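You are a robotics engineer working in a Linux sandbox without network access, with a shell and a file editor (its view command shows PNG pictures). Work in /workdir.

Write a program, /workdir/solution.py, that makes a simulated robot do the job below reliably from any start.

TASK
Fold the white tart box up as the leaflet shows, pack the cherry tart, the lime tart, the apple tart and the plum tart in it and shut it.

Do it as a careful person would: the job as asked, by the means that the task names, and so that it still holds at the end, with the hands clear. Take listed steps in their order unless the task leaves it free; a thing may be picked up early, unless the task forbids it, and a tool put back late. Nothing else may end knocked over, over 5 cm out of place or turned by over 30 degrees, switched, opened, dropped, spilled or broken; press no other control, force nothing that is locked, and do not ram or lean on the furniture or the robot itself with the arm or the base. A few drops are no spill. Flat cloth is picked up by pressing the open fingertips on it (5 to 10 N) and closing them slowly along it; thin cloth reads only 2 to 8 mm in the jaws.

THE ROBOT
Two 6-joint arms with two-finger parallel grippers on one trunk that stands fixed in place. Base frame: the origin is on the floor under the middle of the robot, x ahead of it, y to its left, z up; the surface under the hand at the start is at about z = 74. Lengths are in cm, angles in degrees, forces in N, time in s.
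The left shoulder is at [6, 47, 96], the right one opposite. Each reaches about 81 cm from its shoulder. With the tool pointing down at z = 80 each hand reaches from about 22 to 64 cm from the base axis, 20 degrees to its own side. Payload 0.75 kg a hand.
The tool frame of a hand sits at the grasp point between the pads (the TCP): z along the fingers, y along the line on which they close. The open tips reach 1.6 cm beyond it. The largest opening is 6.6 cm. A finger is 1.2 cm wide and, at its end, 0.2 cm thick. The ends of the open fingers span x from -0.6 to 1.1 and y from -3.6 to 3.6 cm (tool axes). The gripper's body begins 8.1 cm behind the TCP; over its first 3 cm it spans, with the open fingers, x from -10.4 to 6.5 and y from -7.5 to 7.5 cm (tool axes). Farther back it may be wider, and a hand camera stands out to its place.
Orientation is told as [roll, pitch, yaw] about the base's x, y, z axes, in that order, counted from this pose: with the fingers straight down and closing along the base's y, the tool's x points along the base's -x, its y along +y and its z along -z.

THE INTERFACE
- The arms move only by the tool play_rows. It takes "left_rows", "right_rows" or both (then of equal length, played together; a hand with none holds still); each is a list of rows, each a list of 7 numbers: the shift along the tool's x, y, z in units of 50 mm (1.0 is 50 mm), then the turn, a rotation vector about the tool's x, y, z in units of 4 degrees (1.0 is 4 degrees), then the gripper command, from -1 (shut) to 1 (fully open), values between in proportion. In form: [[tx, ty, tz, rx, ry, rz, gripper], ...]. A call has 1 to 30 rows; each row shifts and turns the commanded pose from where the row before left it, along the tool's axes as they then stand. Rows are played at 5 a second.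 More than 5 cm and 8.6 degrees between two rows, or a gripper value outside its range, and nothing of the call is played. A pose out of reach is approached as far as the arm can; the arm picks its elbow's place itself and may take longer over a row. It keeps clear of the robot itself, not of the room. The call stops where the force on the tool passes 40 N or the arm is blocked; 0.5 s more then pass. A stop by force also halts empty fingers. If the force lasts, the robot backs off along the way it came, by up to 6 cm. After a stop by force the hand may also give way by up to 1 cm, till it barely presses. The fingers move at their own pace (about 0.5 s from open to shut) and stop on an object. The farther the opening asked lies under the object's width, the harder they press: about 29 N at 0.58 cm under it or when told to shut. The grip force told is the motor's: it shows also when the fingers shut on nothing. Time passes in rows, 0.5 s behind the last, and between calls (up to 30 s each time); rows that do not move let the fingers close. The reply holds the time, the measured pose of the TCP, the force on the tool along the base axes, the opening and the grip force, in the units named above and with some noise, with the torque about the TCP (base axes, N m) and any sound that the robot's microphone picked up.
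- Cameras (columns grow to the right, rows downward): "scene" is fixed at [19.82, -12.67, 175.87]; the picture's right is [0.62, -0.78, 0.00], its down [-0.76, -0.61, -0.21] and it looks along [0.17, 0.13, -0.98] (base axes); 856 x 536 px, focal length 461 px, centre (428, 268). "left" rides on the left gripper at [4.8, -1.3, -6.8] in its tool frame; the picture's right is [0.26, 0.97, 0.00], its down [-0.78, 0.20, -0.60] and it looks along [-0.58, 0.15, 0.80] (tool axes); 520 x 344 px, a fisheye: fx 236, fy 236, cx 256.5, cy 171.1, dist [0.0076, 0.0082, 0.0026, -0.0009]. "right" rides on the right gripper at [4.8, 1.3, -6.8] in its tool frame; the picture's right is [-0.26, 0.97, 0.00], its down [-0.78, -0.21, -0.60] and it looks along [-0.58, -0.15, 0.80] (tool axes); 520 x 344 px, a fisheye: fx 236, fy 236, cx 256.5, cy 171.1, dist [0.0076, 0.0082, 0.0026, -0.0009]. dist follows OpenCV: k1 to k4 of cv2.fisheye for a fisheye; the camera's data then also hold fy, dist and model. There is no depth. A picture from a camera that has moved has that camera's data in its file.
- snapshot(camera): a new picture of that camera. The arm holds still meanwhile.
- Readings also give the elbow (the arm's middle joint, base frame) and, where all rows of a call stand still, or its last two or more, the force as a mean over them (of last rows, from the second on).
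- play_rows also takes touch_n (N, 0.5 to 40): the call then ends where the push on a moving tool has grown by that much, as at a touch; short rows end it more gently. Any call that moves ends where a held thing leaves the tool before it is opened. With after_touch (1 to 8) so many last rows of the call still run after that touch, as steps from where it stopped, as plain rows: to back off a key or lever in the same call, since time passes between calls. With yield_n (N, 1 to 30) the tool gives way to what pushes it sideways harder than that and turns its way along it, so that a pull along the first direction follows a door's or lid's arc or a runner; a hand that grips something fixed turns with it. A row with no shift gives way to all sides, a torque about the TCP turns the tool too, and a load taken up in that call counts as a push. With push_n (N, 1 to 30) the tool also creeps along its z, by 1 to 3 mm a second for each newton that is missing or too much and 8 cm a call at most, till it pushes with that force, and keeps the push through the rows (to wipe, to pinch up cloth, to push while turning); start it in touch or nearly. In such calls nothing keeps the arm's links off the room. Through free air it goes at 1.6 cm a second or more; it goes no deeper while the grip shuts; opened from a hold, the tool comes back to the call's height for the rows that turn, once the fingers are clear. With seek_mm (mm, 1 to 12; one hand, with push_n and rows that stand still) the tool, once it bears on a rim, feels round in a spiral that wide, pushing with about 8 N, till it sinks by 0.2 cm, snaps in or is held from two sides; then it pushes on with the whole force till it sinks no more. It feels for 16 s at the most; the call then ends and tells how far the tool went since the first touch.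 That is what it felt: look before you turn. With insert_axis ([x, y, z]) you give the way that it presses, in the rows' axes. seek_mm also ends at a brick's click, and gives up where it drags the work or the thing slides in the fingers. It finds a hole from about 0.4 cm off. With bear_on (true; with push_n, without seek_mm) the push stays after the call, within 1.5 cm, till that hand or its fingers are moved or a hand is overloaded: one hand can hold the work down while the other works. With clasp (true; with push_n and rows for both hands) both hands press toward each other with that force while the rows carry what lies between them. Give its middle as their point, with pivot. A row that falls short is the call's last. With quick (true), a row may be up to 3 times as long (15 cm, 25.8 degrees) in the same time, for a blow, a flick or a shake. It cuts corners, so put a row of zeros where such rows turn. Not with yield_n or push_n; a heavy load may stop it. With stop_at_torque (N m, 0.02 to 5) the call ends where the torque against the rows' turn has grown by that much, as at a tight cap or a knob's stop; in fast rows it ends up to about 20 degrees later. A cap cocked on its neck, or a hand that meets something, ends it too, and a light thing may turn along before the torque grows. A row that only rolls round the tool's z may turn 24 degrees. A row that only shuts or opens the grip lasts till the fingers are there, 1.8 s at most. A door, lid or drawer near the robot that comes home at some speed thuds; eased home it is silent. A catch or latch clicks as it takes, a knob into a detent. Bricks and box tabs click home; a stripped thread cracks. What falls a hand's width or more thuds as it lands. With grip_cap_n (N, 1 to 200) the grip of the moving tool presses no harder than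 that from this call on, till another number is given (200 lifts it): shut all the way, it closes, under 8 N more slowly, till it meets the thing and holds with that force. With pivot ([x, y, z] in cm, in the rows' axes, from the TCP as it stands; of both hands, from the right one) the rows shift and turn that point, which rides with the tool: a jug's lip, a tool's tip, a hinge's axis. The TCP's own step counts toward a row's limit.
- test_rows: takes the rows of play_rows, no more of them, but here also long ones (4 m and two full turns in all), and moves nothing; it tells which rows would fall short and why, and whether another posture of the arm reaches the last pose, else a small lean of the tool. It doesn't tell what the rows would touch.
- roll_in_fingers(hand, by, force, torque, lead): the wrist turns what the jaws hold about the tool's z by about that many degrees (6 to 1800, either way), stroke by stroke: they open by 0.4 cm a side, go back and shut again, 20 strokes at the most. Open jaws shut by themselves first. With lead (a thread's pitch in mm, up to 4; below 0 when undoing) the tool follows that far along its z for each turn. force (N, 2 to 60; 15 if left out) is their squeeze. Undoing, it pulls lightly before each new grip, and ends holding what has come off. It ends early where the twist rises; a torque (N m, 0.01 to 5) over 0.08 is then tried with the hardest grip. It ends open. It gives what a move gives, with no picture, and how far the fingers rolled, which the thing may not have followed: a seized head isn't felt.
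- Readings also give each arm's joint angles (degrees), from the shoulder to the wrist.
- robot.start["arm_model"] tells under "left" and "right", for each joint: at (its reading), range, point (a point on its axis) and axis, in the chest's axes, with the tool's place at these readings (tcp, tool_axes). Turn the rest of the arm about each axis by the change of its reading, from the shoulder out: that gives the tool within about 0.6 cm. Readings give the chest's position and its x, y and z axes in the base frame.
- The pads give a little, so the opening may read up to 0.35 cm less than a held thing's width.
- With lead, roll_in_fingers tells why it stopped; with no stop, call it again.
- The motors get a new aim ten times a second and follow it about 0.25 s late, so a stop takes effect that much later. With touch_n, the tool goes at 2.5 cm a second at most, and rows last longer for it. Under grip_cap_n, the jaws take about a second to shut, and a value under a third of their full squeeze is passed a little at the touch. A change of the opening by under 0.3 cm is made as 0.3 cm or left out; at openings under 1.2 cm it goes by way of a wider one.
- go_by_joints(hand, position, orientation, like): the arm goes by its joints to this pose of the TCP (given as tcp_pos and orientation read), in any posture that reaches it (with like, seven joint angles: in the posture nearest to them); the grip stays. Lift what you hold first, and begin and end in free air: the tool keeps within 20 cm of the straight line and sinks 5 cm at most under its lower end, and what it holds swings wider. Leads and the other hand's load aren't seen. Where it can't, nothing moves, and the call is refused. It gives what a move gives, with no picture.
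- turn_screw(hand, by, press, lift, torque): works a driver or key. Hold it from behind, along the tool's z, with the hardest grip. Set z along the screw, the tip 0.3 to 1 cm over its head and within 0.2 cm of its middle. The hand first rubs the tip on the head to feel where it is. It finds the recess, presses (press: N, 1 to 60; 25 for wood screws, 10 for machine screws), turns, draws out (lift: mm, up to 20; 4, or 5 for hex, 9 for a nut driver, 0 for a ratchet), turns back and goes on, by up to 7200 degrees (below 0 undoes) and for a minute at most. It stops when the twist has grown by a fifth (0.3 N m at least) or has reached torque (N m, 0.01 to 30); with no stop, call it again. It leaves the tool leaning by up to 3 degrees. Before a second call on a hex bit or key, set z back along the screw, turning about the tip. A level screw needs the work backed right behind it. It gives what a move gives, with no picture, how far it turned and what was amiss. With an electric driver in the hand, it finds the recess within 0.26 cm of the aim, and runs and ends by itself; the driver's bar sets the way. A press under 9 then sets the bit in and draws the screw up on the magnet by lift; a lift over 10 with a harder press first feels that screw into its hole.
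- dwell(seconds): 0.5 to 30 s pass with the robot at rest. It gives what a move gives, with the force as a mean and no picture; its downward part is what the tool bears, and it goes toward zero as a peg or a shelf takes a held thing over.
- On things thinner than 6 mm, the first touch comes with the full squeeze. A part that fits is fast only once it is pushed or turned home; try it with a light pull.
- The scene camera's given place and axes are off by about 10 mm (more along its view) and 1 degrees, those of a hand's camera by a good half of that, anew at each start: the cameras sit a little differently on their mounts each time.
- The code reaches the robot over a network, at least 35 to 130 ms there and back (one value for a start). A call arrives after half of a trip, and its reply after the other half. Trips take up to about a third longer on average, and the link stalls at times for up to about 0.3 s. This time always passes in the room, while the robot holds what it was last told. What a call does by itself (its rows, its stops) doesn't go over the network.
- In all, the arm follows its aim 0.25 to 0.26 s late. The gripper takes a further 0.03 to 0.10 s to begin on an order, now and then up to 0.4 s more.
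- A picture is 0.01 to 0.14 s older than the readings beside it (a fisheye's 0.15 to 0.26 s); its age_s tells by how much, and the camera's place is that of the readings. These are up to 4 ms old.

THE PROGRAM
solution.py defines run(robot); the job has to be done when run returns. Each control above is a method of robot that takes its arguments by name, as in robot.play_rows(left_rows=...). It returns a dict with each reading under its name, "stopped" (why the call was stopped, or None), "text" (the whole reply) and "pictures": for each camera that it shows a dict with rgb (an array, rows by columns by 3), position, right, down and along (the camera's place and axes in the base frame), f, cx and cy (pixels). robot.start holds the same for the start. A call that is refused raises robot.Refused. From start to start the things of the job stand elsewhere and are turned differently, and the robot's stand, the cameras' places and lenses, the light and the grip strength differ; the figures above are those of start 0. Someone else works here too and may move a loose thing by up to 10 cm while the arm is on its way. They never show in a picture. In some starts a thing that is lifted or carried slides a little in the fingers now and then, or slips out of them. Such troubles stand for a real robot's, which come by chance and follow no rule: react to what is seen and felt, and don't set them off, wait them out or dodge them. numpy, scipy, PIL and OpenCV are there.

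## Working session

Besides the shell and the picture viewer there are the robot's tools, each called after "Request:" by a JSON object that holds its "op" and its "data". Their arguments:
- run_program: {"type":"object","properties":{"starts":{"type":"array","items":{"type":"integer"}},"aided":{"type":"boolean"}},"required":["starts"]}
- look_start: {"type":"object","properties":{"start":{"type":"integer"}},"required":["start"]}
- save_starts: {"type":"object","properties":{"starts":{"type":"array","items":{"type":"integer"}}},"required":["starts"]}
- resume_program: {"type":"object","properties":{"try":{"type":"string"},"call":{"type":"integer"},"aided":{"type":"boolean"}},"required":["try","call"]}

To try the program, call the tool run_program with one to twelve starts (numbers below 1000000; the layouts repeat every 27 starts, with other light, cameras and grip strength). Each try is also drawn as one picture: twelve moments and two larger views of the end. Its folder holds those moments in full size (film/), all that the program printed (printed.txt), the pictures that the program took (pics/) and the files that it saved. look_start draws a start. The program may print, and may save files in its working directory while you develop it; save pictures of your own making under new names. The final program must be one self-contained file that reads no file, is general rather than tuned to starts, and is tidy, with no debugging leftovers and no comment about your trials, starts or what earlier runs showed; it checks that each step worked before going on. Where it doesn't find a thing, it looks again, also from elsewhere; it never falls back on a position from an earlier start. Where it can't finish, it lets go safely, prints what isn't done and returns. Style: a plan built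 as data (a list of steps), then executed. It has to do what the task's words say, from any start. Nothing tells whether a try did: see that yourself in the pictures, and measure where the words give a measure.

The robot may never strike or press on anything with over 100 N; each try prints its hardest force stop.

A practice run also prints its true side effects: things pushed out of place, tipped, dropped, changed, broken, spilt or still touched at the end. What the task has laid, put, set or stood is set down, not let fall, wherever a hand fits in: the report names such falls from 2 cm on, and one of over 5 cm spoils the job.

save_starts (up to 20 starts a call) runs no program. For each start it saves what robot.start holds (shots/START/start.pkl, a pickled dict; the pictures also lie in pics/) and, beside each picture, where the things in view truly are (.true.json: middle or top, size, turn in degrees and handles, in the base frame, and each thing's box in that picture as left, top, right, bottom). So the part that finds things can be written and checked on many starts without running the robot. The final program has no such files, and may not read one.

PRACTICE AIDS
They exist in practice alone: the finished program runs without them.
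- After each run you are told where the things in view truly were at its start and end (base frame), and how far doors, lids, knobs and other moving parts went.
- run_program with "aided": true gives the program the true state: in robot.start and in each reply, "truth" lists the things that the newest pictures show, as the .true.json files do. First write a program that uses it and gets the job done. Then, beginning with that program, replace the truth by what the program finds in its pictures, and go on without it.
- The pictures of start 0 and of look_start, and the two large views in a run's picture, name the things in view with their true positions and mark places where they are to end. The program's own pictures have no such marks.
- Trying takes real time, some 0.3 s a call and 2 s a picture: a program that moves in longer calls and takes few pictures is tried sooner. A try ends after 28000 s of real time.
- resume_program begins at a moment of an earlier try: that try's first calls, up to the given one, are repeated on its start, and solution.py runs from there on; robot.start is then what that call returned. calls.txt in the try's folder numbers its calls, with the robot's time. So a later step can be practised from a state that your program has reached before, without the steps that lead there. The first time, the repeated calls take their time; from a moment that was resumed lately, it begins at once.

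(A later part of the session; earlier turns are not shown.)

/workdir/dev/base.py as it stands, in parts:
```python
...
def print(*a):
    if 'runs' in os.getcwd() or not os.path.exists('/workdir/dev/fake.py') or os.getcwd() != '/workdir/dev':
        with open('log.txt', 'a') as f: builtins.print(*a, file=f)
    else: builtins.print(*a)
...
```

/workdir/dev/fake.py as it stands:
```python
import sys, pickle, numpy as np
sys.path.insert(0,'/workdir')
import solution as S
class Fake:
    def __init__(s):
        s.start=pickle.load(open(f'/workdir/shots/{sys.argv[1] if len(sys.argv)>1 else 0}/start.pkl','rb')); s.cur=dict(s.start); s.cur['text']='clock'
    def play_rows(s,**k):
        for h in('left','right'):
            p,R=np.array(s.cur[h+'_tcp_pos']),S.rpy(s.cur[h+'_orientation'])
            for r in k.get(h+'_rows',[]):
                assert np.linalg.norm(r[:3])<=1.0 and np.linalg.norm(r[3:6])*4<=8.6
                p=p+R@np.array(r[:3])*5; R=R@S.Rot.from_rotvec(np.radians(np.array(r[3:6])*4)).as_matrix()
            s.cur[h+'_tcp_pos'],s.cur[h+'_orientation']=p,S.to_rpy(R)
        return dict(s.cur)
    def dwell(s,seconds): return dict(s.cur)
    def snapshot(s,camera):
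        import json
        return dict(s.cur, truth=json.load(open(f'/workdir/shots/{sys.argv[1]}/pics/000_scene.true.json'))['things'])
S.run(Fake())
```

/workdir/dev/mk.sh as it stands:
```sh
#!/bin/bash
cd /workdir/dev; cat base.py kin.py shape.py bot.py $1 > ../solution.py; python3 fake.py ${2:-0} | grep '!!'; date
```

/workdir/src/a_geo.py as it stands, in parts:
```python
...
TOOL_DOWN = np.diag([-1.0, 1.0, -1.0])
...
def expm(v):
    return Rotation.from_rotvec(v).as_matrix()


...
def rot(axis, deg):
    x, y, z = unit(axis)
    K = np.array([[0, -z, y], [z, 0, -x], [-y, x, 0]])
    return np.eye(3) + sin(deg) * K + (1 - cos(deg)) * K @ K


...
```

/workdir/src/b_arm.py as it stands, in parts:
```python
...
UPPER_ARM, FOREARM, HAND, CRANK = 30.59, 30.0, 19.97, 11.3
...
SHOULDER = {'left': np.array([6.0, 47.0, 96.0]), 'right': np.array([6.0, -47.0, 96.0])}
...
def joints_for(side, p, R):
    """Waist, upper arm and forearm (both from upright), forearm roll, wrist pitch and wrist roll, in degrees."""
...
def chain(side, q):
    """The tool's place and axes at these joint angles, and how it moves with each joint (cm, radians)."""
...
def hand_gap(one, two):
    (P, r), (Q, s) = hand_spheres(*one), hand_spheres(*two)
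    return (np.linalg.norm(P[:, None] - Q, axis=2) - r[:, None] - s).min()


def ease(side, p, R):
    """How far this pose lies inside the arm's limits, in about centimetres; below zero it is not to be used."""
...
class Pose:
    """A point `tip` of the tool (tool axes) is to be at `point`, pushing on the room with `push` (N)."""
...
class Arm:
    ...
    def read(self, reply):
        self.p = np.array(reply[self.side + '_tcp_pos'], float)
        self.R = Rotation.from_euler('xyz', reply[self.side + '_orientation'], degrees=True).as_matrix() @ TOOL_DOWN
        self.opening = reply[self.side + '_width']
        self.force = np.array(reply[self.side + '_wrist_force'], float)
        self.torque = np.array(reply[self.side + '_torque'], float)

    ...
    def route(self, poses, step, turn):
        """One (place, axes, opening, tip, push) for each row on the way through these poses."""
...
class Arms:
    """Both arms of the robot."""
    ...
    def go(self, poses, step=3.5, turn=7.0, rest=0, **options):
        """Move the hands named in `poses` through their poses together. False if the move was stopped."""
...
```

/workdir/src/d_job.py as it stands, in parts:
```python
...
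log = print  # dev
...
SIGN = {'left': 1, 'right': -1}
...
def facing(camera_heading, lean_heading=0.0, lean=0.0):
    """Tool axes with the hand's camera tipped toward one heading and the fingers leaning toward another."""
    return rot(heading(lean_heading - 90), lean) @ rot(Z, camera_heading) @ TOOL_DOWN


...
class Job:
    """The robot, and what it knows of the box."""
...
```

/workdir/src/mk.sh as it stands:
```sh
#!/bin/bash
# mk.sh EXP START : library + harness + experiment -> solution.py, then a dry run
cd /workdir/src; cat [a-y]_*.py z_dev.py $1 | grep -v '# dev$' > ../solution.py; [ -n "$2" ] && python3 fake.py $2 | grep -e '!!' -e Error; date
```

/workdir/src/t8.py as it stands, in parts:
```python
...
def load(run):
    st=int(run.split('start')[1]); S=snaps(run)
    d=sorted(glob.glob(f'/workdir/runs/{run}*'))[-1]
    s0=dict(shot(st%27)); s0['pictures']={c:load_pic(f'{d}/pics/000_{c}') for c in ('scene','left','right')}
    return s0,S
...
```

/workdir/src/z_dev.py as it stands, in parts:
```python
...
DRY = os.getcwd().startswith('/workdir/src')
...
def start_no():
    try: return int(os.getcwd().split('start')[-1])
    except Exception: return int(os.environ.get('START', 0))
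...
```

```bash
cd /workdir/runs/031_start0 && cut -c1-230 log.txt | sed 's/the arm would//; s/approached as far as the arm can//' | cut -c1-200
```

```text
cam+x -5 78 minx-rel -7.0 left hand would fall short: row 1, 2 (row 1: joint 2 at its end (1 is at the shoulder); short by 2.8 cm and 0.0 degrees; no clear posture reaches the last pose from here)
cam+x 10 78 minx-rel -7.0 left hand would fall short: row 2 (row 2:  meet the robot's body; short by 10.2 cm and 0.0 degrees; no clear posture reaches the last pose from here)
cam+x 25 78 minx-rel -7.0 left hand would fall short: row 2 (row 2:  meet the robot's body; short by 10.1 cm and 0.0 degrees; no clear posture reaches the last pose from here)
cam+x 10 90 minx-rel -7.0 every row is in reach
cam-y -5 78 minx-rel -7.9 left hand would fall short: row 1, 2 (row 1: joint 2 at its end (1 is at the shoulder); short by 3.1 cm and 8.0 degrees; no clear posture reaches the last pose from here)
cam-y 10 78 minx-rel -7.9 left hand would fall short: row 2 (row 2:  meet the robot's body; short by 13.1 cm and 0.0 degrees; no clear posture reaches the last pose from here)
cam-y 25 78 minx-rel -7.9 left hand would fall short: row 2 (row 2:  meet the robot's body; short by 13.1 cm and 0.0 degrees; no clear posture reaches the last pose from here)
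cam-y 10 90 minx-rel -7.9 every row is in reach
cam-x -5 78 minx-rel -10.7 left hand would fall short: row 1, 2 (row 1: joint 2 at its end (1 is at the shoulder); short by 2.9 cm and 13.0 degrees; no clear posture reaches the last pose from here)
cam-x 10 78 minx-rel -10.7 left hand would fall short: row 2 (row 2:  meet the robot's body; short by 11.1 cm and 0.0 degrees; no clear posture reaches the last pose from here)
cam-x 25 78 minx-rel -10.7 left hand would fall short: row 2 (row 2:  meet the robot's body; short by 11.1 cm and 0.0 degrees; no clear posture reaches the last pose from here)
cam-x 10 90 minx-rel -10.7 every row is in reach
cam+y lean40 -5 78 minx-rel -7.9 left hand would fall short: row 2 (row 2:  meet the robot's body; short by 14.7 cm and 0.0 degrees; no clear posture reaches the last pose from here)
cam+y lean40 10 78 minx-rel -7.9 left hand would fall short: row 2 (row 2:  meet the robot's body; short by 14.8 cm and 0.0 degrees; no clear posture reaches the last pose from here)
cam+y lean40 25 78 minx-rel -7.9 left hand would fall short: row 2 (row 2:  meet the robot's body; short by 14.8 cm and 0.0 degrees; no clear posture reaches the last pose from here)
cam+y lean40 10 90 minx-rel -7.9 every row is in reach
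cam-y lean40 -5 78 minx-rel -7.9 left hand would fall short: row 2 (row 2:  meet the robot's body; short by 14.6 cm and 0.0 degrees; no clear posture reaches the last pose from here)
cam-y lean40 10 78 minx-rel -7.9 left hand would fall short: row 2 (row 2:  meet the robot's body; short by 14.7 cm and 0.0 degrees; no clear posture reaches the last pose from here)
cam-y lean40 25 78 minx-rel -7.9 left hand would fall short: row 2 (row 2:  meet the robot's body; short by 14.7 cm and 0.0 degrees; no clear posture reaches the last pose from here)
cam-y lean40 10 90 minx-rel -7.9 every row is in reach
cam+x leanx30 -5 78 minx-rel -14.1 left hand would fall short: row 1, 2 (row 1:  meet the other arm; short by 6.8 cm and 6.0 degrees; no clear posture reaches the last pose from here)
cam+x leanx30 10 78 minx-rel -14.1 left hand would fall short: row 2 (row 2:  meet the robot's body; short by 17.1 cm and 0.0 degrees; no clear posture reaches the last pose from here)
cam+x leanx30 25 78 minx-rel -14.1 left hand would fall short: row 2 (row 2:  meet the robot's body; short by 17.1 cm and 0.0 degrees; no clear posture reaches the last pose from here)
cam+x leanx30 10 90 minx-rel -14.1 every row is in reach
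cam-y leanx30 -5 78 minx-rel -14.1 left hand would fall short: row 1, 2 (row 1:  meet the other arm; short by 10.1 cm and 28.0 degrees; no clear posture reaches the last pose from here)
cam-y leanx30 10 78 minx-rel -14.1 left hand would fall short: row 2 (row 2:  meet the robot's body; short by 18.6 cm and 0.0 degrees; no clear posture reaches the last pose from here)
cam-y leanx30 25 78 minx-rel -14.1 left hand would fall short: row 2 (row 2:  meet the robot's body; short by 18.6 cm and 0.0 degrees; no clear posture reaches the last pose from here)
cam-y leanx30 10 90 minx-rel -14.1 every row is in reach
2.2 [-0.52  0.48 -0.74] [ 1.1   1.3  -0.21] clock: 2.2
left_tcp_pos: [39.48, 15.48, 89.26]
left_orientation: [1.1, 1.3, -0.2]
left_wrist_force: [-4.3, 3.7, 0.0]
left_torque: [0.06, 0.02, -0.04]
left_width: 6.59
left_finger_force: 0.2
left_joint angles: [43.2, 26.4, 0.0, 85.1, 0.1, 70.2, 42.9]
left_elbow: [19.59, 34.21, 120.23]
right_tcp_pos: 
    [-0.24  0.56 -1.03] [0.9  1.2  0.29]
    [-0.34  0.32 -1.11] [ 1.1   1.1  -0.01]
    [-0.19  0.31 -1.08] [ 0.8   1.1  -0.01]
    [-0.26  0.4  -0.95] [ 1.    1.3  -0.01]
8.7 [-0.31  0.05 -1.44] [1.14 1.52 0.3 ] 
    [-0.26  0.29 -1.03] [1.04 1.09 0.3 ]
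    [-0.26  0.2  -0.93] [ 1.05  0.94 -0.  ]
    [-0.16  0.3  -0.88] [0.9  1.07 0.  ]
    [-0.23  0.32 -0.91] [0.82 1.14 0.  ]
15.2 [-0.34 -0.01 -1.26] [0.99 1.29 0.11] 
    [-0.26  0.37 -1.03] [0.83 1.06 0.21]
    [-0.44  0.13 -1.04] [ 1.03  1.09 -0.19]
    [-0.38  0.32 -0.97] [ 0.71  1.14 -0.19]
    [-0.35  0.39 -0.93] [ 0.93  1.07 -0.29]
```

```bash
cd /workdir/src && cat > x5.py <<'E'
def run(robot):
    job = Job(robot); rng = np.random.default_rng(start_no()); D = []
    for side in SIGN:
        arm = job.arms[side]
        p = np.array([38, 22 * SIGN[side], 95.]); R = facing(0)
        D.append((side, 'start', arm.p, arm.R, np.zeros(6), arm.p, arm.R, robot.start[side + '_joint angles'], arm.force, arm.torque))
        r = robot.go_by_joints(hand=side, position=p.tolist(), orientation=[0, 0, 0], like=robot.start[side + '_joint angles'])
        arm.read(r); arm.aim = arm.want = p, R
    for k in range(45):
        poses = {}
        for side in SIGN:
            while True:
                p = np.array([rng.uniform(27, 56), SIGN[side] * rng.uniform(-3 if (k % 2) == (side == 'left') else 28, 36), rng.uniform(84, 92)])
                R = facing(rng.uniform(-170, 100) * SIGN[side], rng.uniform(-150, 60) * SIGN[side], rng.uniform(0, 40))
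                pose = Pose(p, R, (0, 0, 0), swing=True)
                if ease(side, p, R) > 1 and min(ease(side, *w[:2]) for w in job.arms[side].route([pose], 3, 8)) > 0 and (abs(p[1]) < 20 or p[0] < 48) and (p[2] > 88 or abs(p[1]) < 25): break
            poses[side] = [pose]
        ways = [job.arms[h].route(poses[h], 4.5, 8) for h in SIGN]
        if min(hand_gap(*(w[min(i, len(w) - 1)][:3] for w in ways)) for i in range(max(map(len, ways)))) < 8: continue
        for j in range(2):
            ok = job.arms.go(poses, step=4.5, turn=8, rest=2)
            if not ok: log('stopped', k); break
            for side in SIGN:
                a = job.arms[side]; D.append((side, k, *a.aim, a.slack, a.p, a.R, None, a.force, a.torque))
            poses = {h: [Pose(w[0].p + rng.uniform(-1.5, 1.5, 3), expm(rng.uniform(-.06, .06, 3)) @ w[0].R, (0, 0, 0))] for h, w in poses.items()}
        if not ok: break
    pickle.dump(D, open('/tmp/D.pkl' if DRY else 'D.pkl', 'wb'))
Arms.go = _go
E
./mk.sh x5.py
```

```text
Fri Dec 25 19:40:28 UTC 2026
```

Request:
{"op": "run_program", "data": {"starts": [0,9,16], "aided": true}}

```text
start 0: the program ran to its end; ended at 245 s after 93 calls; force stops 0; side effects: none; picture: runs/032_start0/film.png
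truly, at the start (base frame, cm): white tart box middle [47.6, 12.5, 74.1], turned -176.0 degrees; cherry tart middle [43.9, 37.9, 74.9], turned -152.0 degrees; white tart box inside top [47.6, 12.4, 74.3], turned -176.0 degrees; lime tart middle [33.6, -30.4, 74.9], turned -63.0 degrees; apple tart middle [30.5, 34.5, 74.9], turned -79.0 degrees; plum tart middle [58.9, -30.3, 74.9], turned -46.0 degrees; white tart box right lid wing middle [39.5, -9.4, 74.1], turned to 0.0 degrees (shut 90.0, open 0.0); white tart box right front ear middle [36.1, 22.5, 74.1], turned to -0.0 degrees (shut 90.0, open 0.0); white tart box front wall middle [46.8, 23.2, 74.1], turned to -0.0 degrees (shut 90.0, open 0.0); white tart box wall top middle [46.6, 26.1, 74.1], turned to -0.0 degrees (shut 90.0, open 0.0); white tart box right back ear middle [37.7, 1.1, 74.1], turned to 0.0 degrees (shut 90.0, open 0.0); white tart box inner wall middle [46.4, 29.0, 74.1], turned to -0.0 degrees (shut 90.0, open 0.0); white tart box right side middle [36.9, 11.7, 74.1], turned to -0.0 degrees (shut 90.0, open 0.0); white tart box lid middle [49.1, -8.3, 74.1], turned to 0.0 degrees (shut 90.0, open 0.0); white tart box back wall middle [48.4, 1.8, 74.1], turned to -0.0 degrees (shut 90.0, open 0.0); white tart box lid flap middle [49.9, -18.0, 74.1], turned to 0.0 degrees (shut 90.0, open 0.0)
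truly, at the end (base frame, cm): white tart box middle [47.6, 12.5, 74.1], turned -176.0 degrees; cherry tart middle [43.9, 37.9, 74.9], turned -152.0 degrees; white tart box inside top [47.6, 12.4, 74.3], turned -176.0 degrees; lime tart middle [33.6, -30.4, 74.9], turned -63.0 degrees; apple tart middle [30.5, 34.5, 74.9], turned -79.0 degrees; plum tart middle [58.9, -30.3, 74.9], turned -46.0 degrees; white tart box right front ear middle [36.1, 22.5, 74.1], turned to -0.0 degrees (shut 90.0, open 0.0); white tart box inner wall middle [46.4, 29.0, 74.1], turned to -0.0 degrees (shut 90.0, open 0.0); white tart box wall top middle [46.6, 26.1, 74.1], turned to -0.0 degrees (shut 90.0, open 0.0); white tart box front wall middle [46.8, 23.2, 74.1], turned to -0.0 degrees (shut 90.0, open 0.0); white tart box right lid wing middle [39.5, -9.4, 74.1], turned to 0.0 degrees (shut 90.0, open 0.0); drain bung middle [46.8, 47.0, 77.1], turned -90.0 degrees; hand wheel middle [35.3, 49.8, 75.7], turned -90.0 degrees; white tart box right back ear middle [37.7, 1.1, 74.1], turned to 0.0 degrees (shut 90.0, open 0.0); press spindle middle [52.8, 47.0, 78.3], turned -90.0 degrees; spindle holder middle [49.8, 47.0, 75.2], turned -90.0 degrees
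truly, parts that move: white tart box right lid wing turns from 90 (shut) to 0 (open) degrees: 0 at the start, 0 to 0 on the way, 0 at the end; white tart box right front ear turns from 90 (shut) to 0 (open) degrees: -0 at the start, -0 to -0 on the way, -0 at the end; white tart box front wall turns from 90 (shut) to 0 (open) degrees: -0 at the start, -0 to -0 on the way, -0 at the end; white tart box wall top turns from 90 (shut) to 0 (open) degrees: -0 at the start, -0 to -0 on the way, -0 at the end; white tart box right back ear turns from 90 (shut) to 0 (open) degrees: 0 at the start, 0 to 0 on the way, 0 at the end; white tart box inner wall turns from 90 (shut) to 0 (open) degrees: -0 at the start, -0 to -0 on the way, -0 at the end; white tart box right side turns from 90 (shut) to 0 (open) degrees: -0 at the start, -0 to -0 on the way, -0 at the end; white tart box lid turns from 90 (shut) to 0 (open) degrees: 0 at the start, 0 to 0 on the way, 0 at the end

start 9: the program ran to its end; ended at 244 s after 95 calls; force stops 0; side effects: none; picture: runs/032_start9/film.png
truly, at the start (base frame, cm): white tart box middle [42.2, 9.3, 74.1], turned 153.0 degrees; cherry tart middle [38.5, 33.3, 74.9], turned 79.0 degrees; white tart box inside top [42.1, 9.2, 74.3], turned 153.0 degrees; lime tart middle [36.6, -36.9, 74.9], turned -73.0 degrees; apple tart middle [49.7, 30.9, 74.9], turned -56.0 degrees; plum tart middle [64.0, -34.5, 74.9], turned -98.0 degrees; white tart box lid middle [32.6, -9.3, 74.1], turned to 0.0 degrees (shut 90.0, open 0.0); white tart box left lid wing middle [41.1, -14.0, 74.1], turned to 0.0 degrees (shut 90.0, open 0.0); white tart box lid flap middle [28.2, -17.9, 74.1], turned to 0.0 degrees (shut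 90.0, open 0.0); white tart box right lid wing middle [23.9, -5.1, 74.1], turned to 0.0 degrees (shut 90.0, open 0.0); white tart box back wall middle [37.3, -0.2, 74.1], turned to -0.0 degrees (shut 90.0, open 0.0); white tart box left back ear middle [46.8, -5.1, 74.1], turned to 0.0 degrees (shut 90.0, open 0.0); white tart box right back ear middle [27.8, 4.8, 74.1], turned to 0.0 degrees (shut 90.0, open 0.0); white tart box right front ear middle [37.6, 23.8, 74.1], turned to -0.0 degrees (shut 90.0, open 0.0); white tart box right side middle [32.7, 14.2, 74.1], turned to -0.0 degrees (shut 90.0, open 0.0); white tart box front wall middle [47.1, 18.9, 74.1], turned to -0.0 degrees (shut 90.0, open 0.0)
truly, at the end (base frame, cm): white tart box middle [42.2, 9.3, 74.1], turned 153.0 degrees; cherry tart middle [38.5, 33.3, 74.9], turned 79.0 degrees; white tart box inside top [42.1, 9.2, 74.3], turned 153.0 degrees; apple tart middle [49.7, 30.9, 74.9], turned -56.0 degrees; plum tart middle [64.0, -34.5, 74.9], turned -98.0 degrees; white tart box inner wall middle [49.7, 24.0, 74.1], turned to -0.0 degrees (shut 90.0, open 0.0); white tart box wall top middle [48.4, 21.4, 74.1], turned to -0.0 degrees (shut 90.0, open 0.0); white tart box right front ear middle [37.6, 23.8, 74.1], turned to -0.0 degrees (shut 90.0, open 0.0); drain bung middle [46.8, 42.0, 77.1], turned -90.0 degrees; white tart box front wall middle [47.1, 18.9, 74.1], turned to -0.0 degrees (shut 90.0, open 0.0); white tart box left back ear middle [46.8, -5.1, 74.1], turned to 0.0 degrees (shut 90.0, open 0.0); press spindle middle [52.8, 42.0, 78.3], turned -90.0 degrees; spindle holder middle [49.8, 42.0, 75.2], turned -90.0 degrees; white tart box left lid wing middle [41.1, -14.0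, 74.1], turned to 0.0 degrees (shut 90.0, open 0.0); white tart box left side middle [51.7, 4.4, 74.1], turned to -0.0 degrees (shut 90.0, open 0.0); white tart box back wall middle [37.3, -0.2, 74.1], turned to -0.0 degrees (shut 90.0, open 0.0)
truly, parts that move: white tart box lid turns from 90 (shut) to 0 (open) degrees: 0 at the start, 0 to 0 on the way, 0 at the end; white tart box left lid wing turns from 90 (shut) to 0 (open) degrees: 0 at the start, 0 to 0 on the way, 0 at the end; white tart box lid flap turns from 90 (shut) to 0 (open) degrees: 0 at the start, 0 to 0 on the way, 0 at the end; white tart box right lid wing turns from 90 (shut) to 0 (open) degrees: 0 at the start, 0 to 0 on the way, 0 at the end; white tart box back wall turns from 90 (shut) to 0 (open) degrees: -0 at the start, -0 to -0 on the way, -0 at the end; white tart box left back ear turns from 90 (shut) to 0 (open) degrees: 0 at the start, 0 to 0 on the way, 0 at the end; white tart box right back ear turns from 90 (shut) to 0 (open) degrees: 0 at the start, 0 to 0 on the way, 0 at the end; white tart box right front ear turns from 90 (shut) to 0 (open) degrees: -0 at the start, -0 to -0 on the way, -0 at the end

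start 16: the program ran to its end; ended at 240 s after 94 calls; force stops 0; side effects: none; picture: runs/032_start16/film.png
truly, at the start (base frame, cm): white tart box middle [48.7, 0.1, 74.1], turned -170.0 degrees; cherry tart middle [42.4, 27.7, 74.9], turned 16.0 degrees; white tart box inside top [48.7, -0.1, 74.3], turned -170.0 degrees; lime tart middle [43.8, -39.7, 74.9], turned 109.0 degrees; apple tart middle [60.5, 24.3, 74.9], turned 118.0 degrees; plum tart middle [54.1, -40.0, 74.9], turned -162.0 degrees; white tart box right front ear middle [36.3, 8.8, 74.1], turned to -0.0 degrees (shut 90.0, open 0.0); white tart box inner wall middle [45.8, 16.3, 74.1], turned to -0.0 degrees (shut 90.0, open 0.0); white tart box wall top middle [46.3, 13.5, 74.1], turned to -0.0 degrees (shut 90.0, open 0.0); white tart box front wall middle [46.8, 10.7, 74.1], turned to -0.0 degrees (shut 90.0, open 0.0); white tart box right side middle [38.1, -1.7, 74.1], turned to -0.0 degrees (shut 90.0, open 0.0); white tart box right back ear middle [39.9, -12.3, 74.1], turned to 0.0 degrees (shut 90.0, open 0.0); white tart box right lid wing middle [42.8, -22.5, 74.1], turned to 0.0 degrees (shut 90.0, open 0.0); white tart box back wall middle [50.5, -10.5, 74.1], turned to -0.0 degrees (shut 90.0, open 0.0); white tart box left front ear middle [57.4, 12.5, 74.1], turned to -0.0 degrees (shut 90.0, open 0.0); white tart box lid middle [52.2, -20.5, 74.1], turned to 0.0 degrees (shut 90.0, open 0.0)
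truly, at the end (base frame, cm): white tart box middle [48.7, 0.1, 74.1], turned -170.0 degrees; cherry tart middle [42.4, 27.7, 74.9], turned 16.0 degrees; white tart box inside top [48.7, -0.1, 74.3], turned -170.0 degrees; lime tart middle [43.8, -39.7, 74.9], turned 109.0 degrees; apple tart middle [60.5, 24.3, 74.9], turned 118.0 degrees; plum tart middle [54.1, -40.0, 74.9], turned -162.0 degrees; white tart box right lid wing middle [42.8, -22.5, 74.1], turned to 0.0 degrees (shut 90.0, open 0.0); hand wheel middle [40.3, 39.8, 75.7], turned -90.0 degrees; white tart box right back ear middle [39.9, -12.3, 74.1], turned to 0.0 degrees (shut 90.0, open 0.0); drain bung middle [51.8, 37.0, 77.1], turned -90.0 degrees; white tart box lid middle [52.2, -20.5, 74.1], turned to 0.0 degrees (shut 90.0, open 0.0); white tart box inner wall middle [45.8, 16.3, 74.1], turned to -0.0 degrees (shut 90.0, open 0.0); white tart box lid flap middle [53.9, -30.1, 74.1], turned to 0.0 degrees (shut 90.0, open 0.0); spindle holder middle [54.8, 37.0, 75.2], turned -90.0 degrees; white tart box wall top middle [46.3, 13.5, 74.1], turned to -0.0 degrees (shut 90.0, open 0.0); press spindle middle [57.8, 37.0, 78.3], turned -90.0 degrees
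truly, parts that move: white tart box right front ear turns from 90 (shut) to 0 (open) degrees: -0 at the start, -0 to -0 on the way, -0 at the end; white tart box inner wall turns from 90 (shut) to 0 (open) degrees: -0 at the start, -0 to -0 on the way, -0 at the end; white tart box wall top turns from 90 (shut) to 0 (open) degrees: -0 at the start, -0 to -0 on the way, -0 at the end; white tart box front wall turns from 90 (shut) to 0 (open) degrees: -0 at the start, -0 to -0 on the way, -0 at the end; white tart box right side turns from 90 (shut) to 0 (open) degrees: -0 at the start, -0 to -0 on the way, -0 at the end; white tart box right back ear turns from 90 (shut) to 0 (open) degrees: 0 at the start, 0 to 0 on the way, 0 at the end; white tart box right lid wing turns from 90 (shut) to 0 (open) degrees: 0 at the start, 0 to 0 on the way, 0 at the end; white tart box back wall turns from 90 (shut) to 0 (open) degrees: -0 at the start, -0 to -0 on the way, -0 at the end
```

```bash
cd /workdir/src && cat > t12.py <<'E'
from util import *
from b_arm import *
def moments(side,q):
    # gravity moments about each joint of unit masses at the elbow, the wrist, 10 cm along the hand, and 10 cm along tool x
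    p,R,J=chain(side,q); out=[]
    pts=[]; P,Rr=SHOULDER[side],np.eye(3); ax=[]
    for a,axis,l in zip(q,(Z,Y,Y,Z,Y,Z),(0,UPPER_ARM,FOREARM,0,0,HAND)):
        ax.append((Rr@axis,P)); Rr=Rr@rot(axis,a); P=P+l*Rr[:,2]; pts.append(P)
    M=lambda pt,n:np.array([np.cross(pt-at,-Z)@a if i<n else 0 for i,(a,at) in enumerate(ax)])
    D=lambda d:np.array([np.cross(d,-Z)@a for a,at in ax])
    return np.c_[M(pts[1],2),M(pts[2],3),D(R[:,2]*10),D(R[:,0]*10)]
for run in('032_start0','032_start9','032_start16'):
  D=pickle.load(open(f'/workdir/runs/{run}/D.pkl','rb'))
  for side in('left','right'):
    d=[x for x in D if x[0]==side and x[1]!='start']
    qc=np.array([joints_for(side,*x[2:4]) for x in d]); qm=np.array([joints_for(side,*x[5:7]) for x in d]); sl=np.array([x[4] for x in d])
    e=qm-qc; Mo=np.array([moments(side,q) for q in qm]); print(run,side,len(d),'mean',e.mean(0),'sd',e.std(0))
    for j in range(6):
        A=np.c_[sl[:,j],np.ones(len(d)),Mo[:,j]/30] if j in(1,2) else np.c_[sl[:,j],np.ones(len(d)),Mo[:,j,2:]/30]
        c=np.linalg.solve(A.T@A+1e-3*np.eye(A.shape[1]),A.T@e[:,j]); A0=A[:,:2]; c0=np.linalg.lstsq(A0,e[:,j],rcond=None)[0]
        print('   ',j,c,round((e[:,j]-A@c).std(),2),' const only',c0,round((e[:,j]-A0@c0).std(),2))
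    s=[x for x in D if x[0]==side and x[1]=='start'][0]; print('   start',Rotation.from_matrix(s[3]@TOOL_DOWN).as_euler('xyz',degrees=True),s[2])
E
python3 t12.py
```

```text
032_start0 left 90 mean [-0.15  0.74  0.55  0.1  -0.04 -0.09] sd [0.28 0.55 0.51 0.28 0.29 0.46]
    0 [-0.19 -0.15  0.    0.  ] 0.21  const only [-0.19 -0.15] 0.21
    1 [-0.55  0.36  1.18 -0.12  0.32 -0.22] 0.22  const only [-0.44  0.71] 0.34
    2 [-0.4  -0.36  0.    1.16 -0.69 -0.04] 0.28  const only [-0.43  0.61] 0.3
    3 [-0.15  0.1   1.03 -0.05] 0.21  const only [-0.17  0.12] 0.22
    4 [-0.09 -0.04  1.93  0.05] 0.24  const only [-0.12 -0.04] 0.27
    5 [-0.29 -0.15  0.    0.8 ] 0.34  const only [-0.3  -0.13] 0.34
   start [ 0.7  1.  -0.1] [39.94 22.18 99.23]
032_start0 right 90 mean [ 0.11  0.95  0.46  0.   -0.08  0.1 ] sd [0.29 0.6  0.5  0.27 0.24 0.41]
    0 [-0.24  0.08  0.    0.  ] 0.16  const only [-0.24  0.08] 0.16
    1 [-0.61  1.06  1.45 -0.48  0.04  0.04] 0.27  const only [-0.5   1.02] 0.35
    2 [-0.42 -0.22  0.    0.71  1.21 -0.07] 0.26  const only [-0.42  0.42] 0.27
    3 [-0.1   0.02  1.6  -0.1 ] 0.19  const only [-0.16 -0.  ] 0.22
    4 [-0.1  -0.06  0.28  0.17] 0.21  const only [-0.11 -0.07] 0.21
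    5 [-0.31  0.11  0.   -0.38] 0.28  const only [-0.31  0.11] 0.28
   start [-1.   0.8  0.4] [34.36 -7.49 98.9 ]
032_start9 left 90 mean [-0.06  0.58  0.6   0.02  0.11 -0.03] sd [0.32 0.59 0.63 0.42 0.35 0.56]
    0 [-0.22 -0.06  0.    0.  ] 0.23  const only [-0.22 -0.06] 0.23
    1 [-0.58  0.51  0.8  -0.08 -0.26  0.03] 0.29  const only [-0.48  0.68] 0.36
    2 [-0.5  -1.22  0.    2.16  0.19  0.04] 0.28  const only [-0.55  0.58] 0.32
    3 [-0.11 -0.05  2.57  0.36] 0.35  const only [-0.17  0.02] 0.39
    4 [-0.14  0.    1.97 -0.39] 0.26  const only [-0.17  0.09] 0.3
    5 [-0.35  0.03  0.   -1.41] 0.44  const only [-0.34 -0.  ] 0.45
   start [ 0.8  0.9 -0.2] [ 35.96  21.29 103.76]
032_start9 right 90 mean [-0.04  0.86  0.51  0.08  0.01 -0.1 ] sd [0.31 0.6  0.73 0.34 0.34 0.54]
    0 [-0.18 -0.05  0.    0.  ] 0.25  const only [-0.18 -0.05] 0.25
    1 [-0.6   2.16  3.18 -2.03 -1.05  0.01] 0.27  const only [-0.5  0.9] 0.33
    2 [-0.5  -1.91  0.    2.8   0.62 -0.08] 0.38  const only [-0.6  0.5] 0.42
    3 [-0.15  0.09  1.59 -0.09] 0.26  const only [-0.19  0.09] 0.29
    4 [-0.11  0.02  0.75  0.33] 0.31  const only [-0.12  0.  ] 0.32
    5 [-0.39 -0.09 -0.   -0.09] 0.37  const only [-0.39 -0.09] 0.37
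   start [-0.9  0.8  0.3] [ 33.08 -12.08  98.16]
032_start16 left 90 mean [ 0.03  0.86  0.5   0.04 -0.04  0.07] sd [0.29 0.57 0.57 0.21 0.24 0.38]
    0 [-0.25  0.02  0.    0.  ] 0.15  const only [-0.25  0.02] 0.15
    1 [-0.58  0.45  1.    0.01  0.08 -0.16] 0.21  const only [-0.47  0.88] 0.33
    2 [-0.52 -0.23  0.    0.85  0.9   0.  ] 0.2  const only [-0.54  0.53] 0.21
    3 [-0.1   0.04  0.81  0.06] 0.16  const only [-0.12  0.05] 0.17
    4 [-0.13 -0.09  0.6  -0.24] 0.19  const only [-0.12 -0.05] 0.2
    5 [-0.28  0.06  0.   -0.04] 0.26  const only [-0.28  0.06] 0.26
   start [ 1.1  0.8 -0.2] [32.85 13.1  98.8 ]
032_start16 right 90 mean [ 0.11  0.86  0.64 -0.07 -0.11  0.14] sd [0.27 0.59 0.45 0.29 0.25 0.39]
    0 [-0.25  0.09  0.    0.  ] 0.12  const only [-0.25  0.09] 0.12
    1 [-0.62  0.39  1.   -0.05  0.93  0.02] 0.18  const only [-0.5   0.83] 0.31
    2 [-0.36 -0.13  0.    0.95 -0.31 -0.04] 0.22  const only [-0.39  0.67] 0.23
    3 [-0.11 -0.06  1.23 -0.12] 0.21  const only [-0.16 -0.06] 0.24
    4 [-0.07 -0.11  1.23  0.03] 0.22  const only [-0.09 -0.11] 0.24
    5 [-0.29  0.12 -0.    0.88] 0.24  const only [-0.3   0.11] 0.26
   start [-0.9  0.8  0.3] [ 32.5  -13.85 104.  ]
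```

```bash
cd /workdir/src && cat > t13.py <<'E'
exec(open('t12.py').read().split('for run in')[0])
Q=[];E=[];S=[];M=[];G=[];SD=[]
for i,run in enumerate(('032_start0','032_start9','032_start16')):
  D=pickle.load(open(f'/workdir/runs/{run}/D.pkl','rb'))
  for side in('left','right'):
    for x in D:
        if x[0]==side and x[1]!='start':
            qc,qm=joints_for(side,*x[2:4]),joints_for(side,*x[5:7]); Q.append(qm);E.append(qm-qc);S.append(x[4]);M.append(moments(side,qm)/30);G.append(2*i+(side=='right'));SD.append(side)
Q,E,S,M,G=map(np.array,(Q,E,S,M,G)); res=E.copy()
for j,cols in ((0,[]),(1,[0,1,2]),(2,[1,2]),(3,[2]),(4,[2]),(5,[])):
    A=np.c_[S[:,j],M[:,j][:,cols]]; c=np.linalg.lstsq(A,E[:,j],rcond=None)[0]; r=res[:,j]=E[:,j]-A@c
    print(j,c,round(r.std(),2),[round(r[G==g].mean(),2) for g in range(6)])
    B=np.c_[S[:,j],S[:,j]*np.abs(M[:,j,:3]).sum(1),M[:,j][:,cols]]; c=np.linalg.lstsq(B,E[:,j],rcond=None)[0]; print('    load-dependent friction',c,round((E[:,j]-B@c).std(),2))
d=np.array([chain(s,q)[2][:3]@np.radians(r) for s,q,r in zip(SD,Q,res)]); print(d.std(0),np.abs(d).max(0))
for g in range(6): print(d[G==g][::2][:12].T.round(1)[2], d[G==g][1::2].std(0), d[G==g][::2].std(0))
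E
python3 t13.py
```

```text
0 [-0.22] 0.21 [np.float64(-0.15), np.float64(0.08), np.float64(-0.06), np.float64(-0.05), np.float64(0.02), np.float64(0.1)]
    load-dependent friction [-0.22  0.  ] 0.21
1 [-0.58  0.19  0.6   0.27] 0.28 [np.float64(-0.11), np.float64(0.2), np.float64(-0.1), np.float64(0.03), np.float64(0.06), np.float64(-0.06)]
    load-dependent friction [-0.18 -0.23  0.18  0.65  0.27] 0.25
2 [-0.46  0.66 -0.06] 0.31 [np.float64(0.06), np.float64(-0.15), np.float64(0.04), np.float64(-0.06), np.float64(-0.03), np.float64(0.11)]
    load-dependent friction [-0.17 -0.32  0.65 -0.07] 0.31
3 [-0.11  1.47] 0.25 [np.float64(0.09), np.float64(0.02), np.float64(-0.01), np.float64(0.09), np.float64(0.04), np.float64(-0.06)]
    load-dependent friction [-0.11 -0.01  1.47] 0.25
4 [-0.1   1.16] 0.26 [np.float64(-0.04), np.float64(-0.08), np.float64(0.06), np.float64(-0.01), np.float64(-0.07), np.float64(-0.12)]
    load-dependent friction [-0.08 -0.48  1.08] 0.26
5 [-0.32] 0.35 [np.float64(-0.13), np.float64(0.11), np.float64(-0.0), np.float64(-0.09), np.float64(0.06), np.float64(0.11)]
    load-dependent friction [-0.32 -0.  ] 0.35
[0.13 0.12 0.16] [0.54 0.47 0.64]
[-0.1  0.1 -0.1 -0.1  0.1  0.  -0.1  0.1  0.1  0.1  0.   0.1] [0.11 0.12 0.17] [0.11 0.12 0.08]
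[-0.  -0.1  0.2  0.2  0.1  0.1 -0.1  0.   0.   0.  -0.  -0.1] [0.12 0.11 0.18] [0.11 0.09 0.09]
[ 0.   0.2  0.2  0.4  0.2 -0.  -0.1  0.1  0.4  0.3  0.2 -0. ] [0.12 0.11 0.15] [0.12 0.12 0.17]
[-0.   0.1  0.   0.2 -0.   0.1  0.3  0.4  0.1  0.1  0.1  0.2] [0.15 0.12 0.17] [0.22 0.16 0.15]
[ 0.2  0.1 -0.   0.1  0.1 -0.   0.   0.1  0.1 -0.1  0.1  0.1] [0.08 0.09 0.16] [0.09 0.07 0.09]
[ 0.1  0.   0.1 -0.1  0.2 -0.1  0.   0.   0.1 -0.2 -0.  -0.1] [0.07 0.09 0.17] [0.08 0.1  0.11]
```

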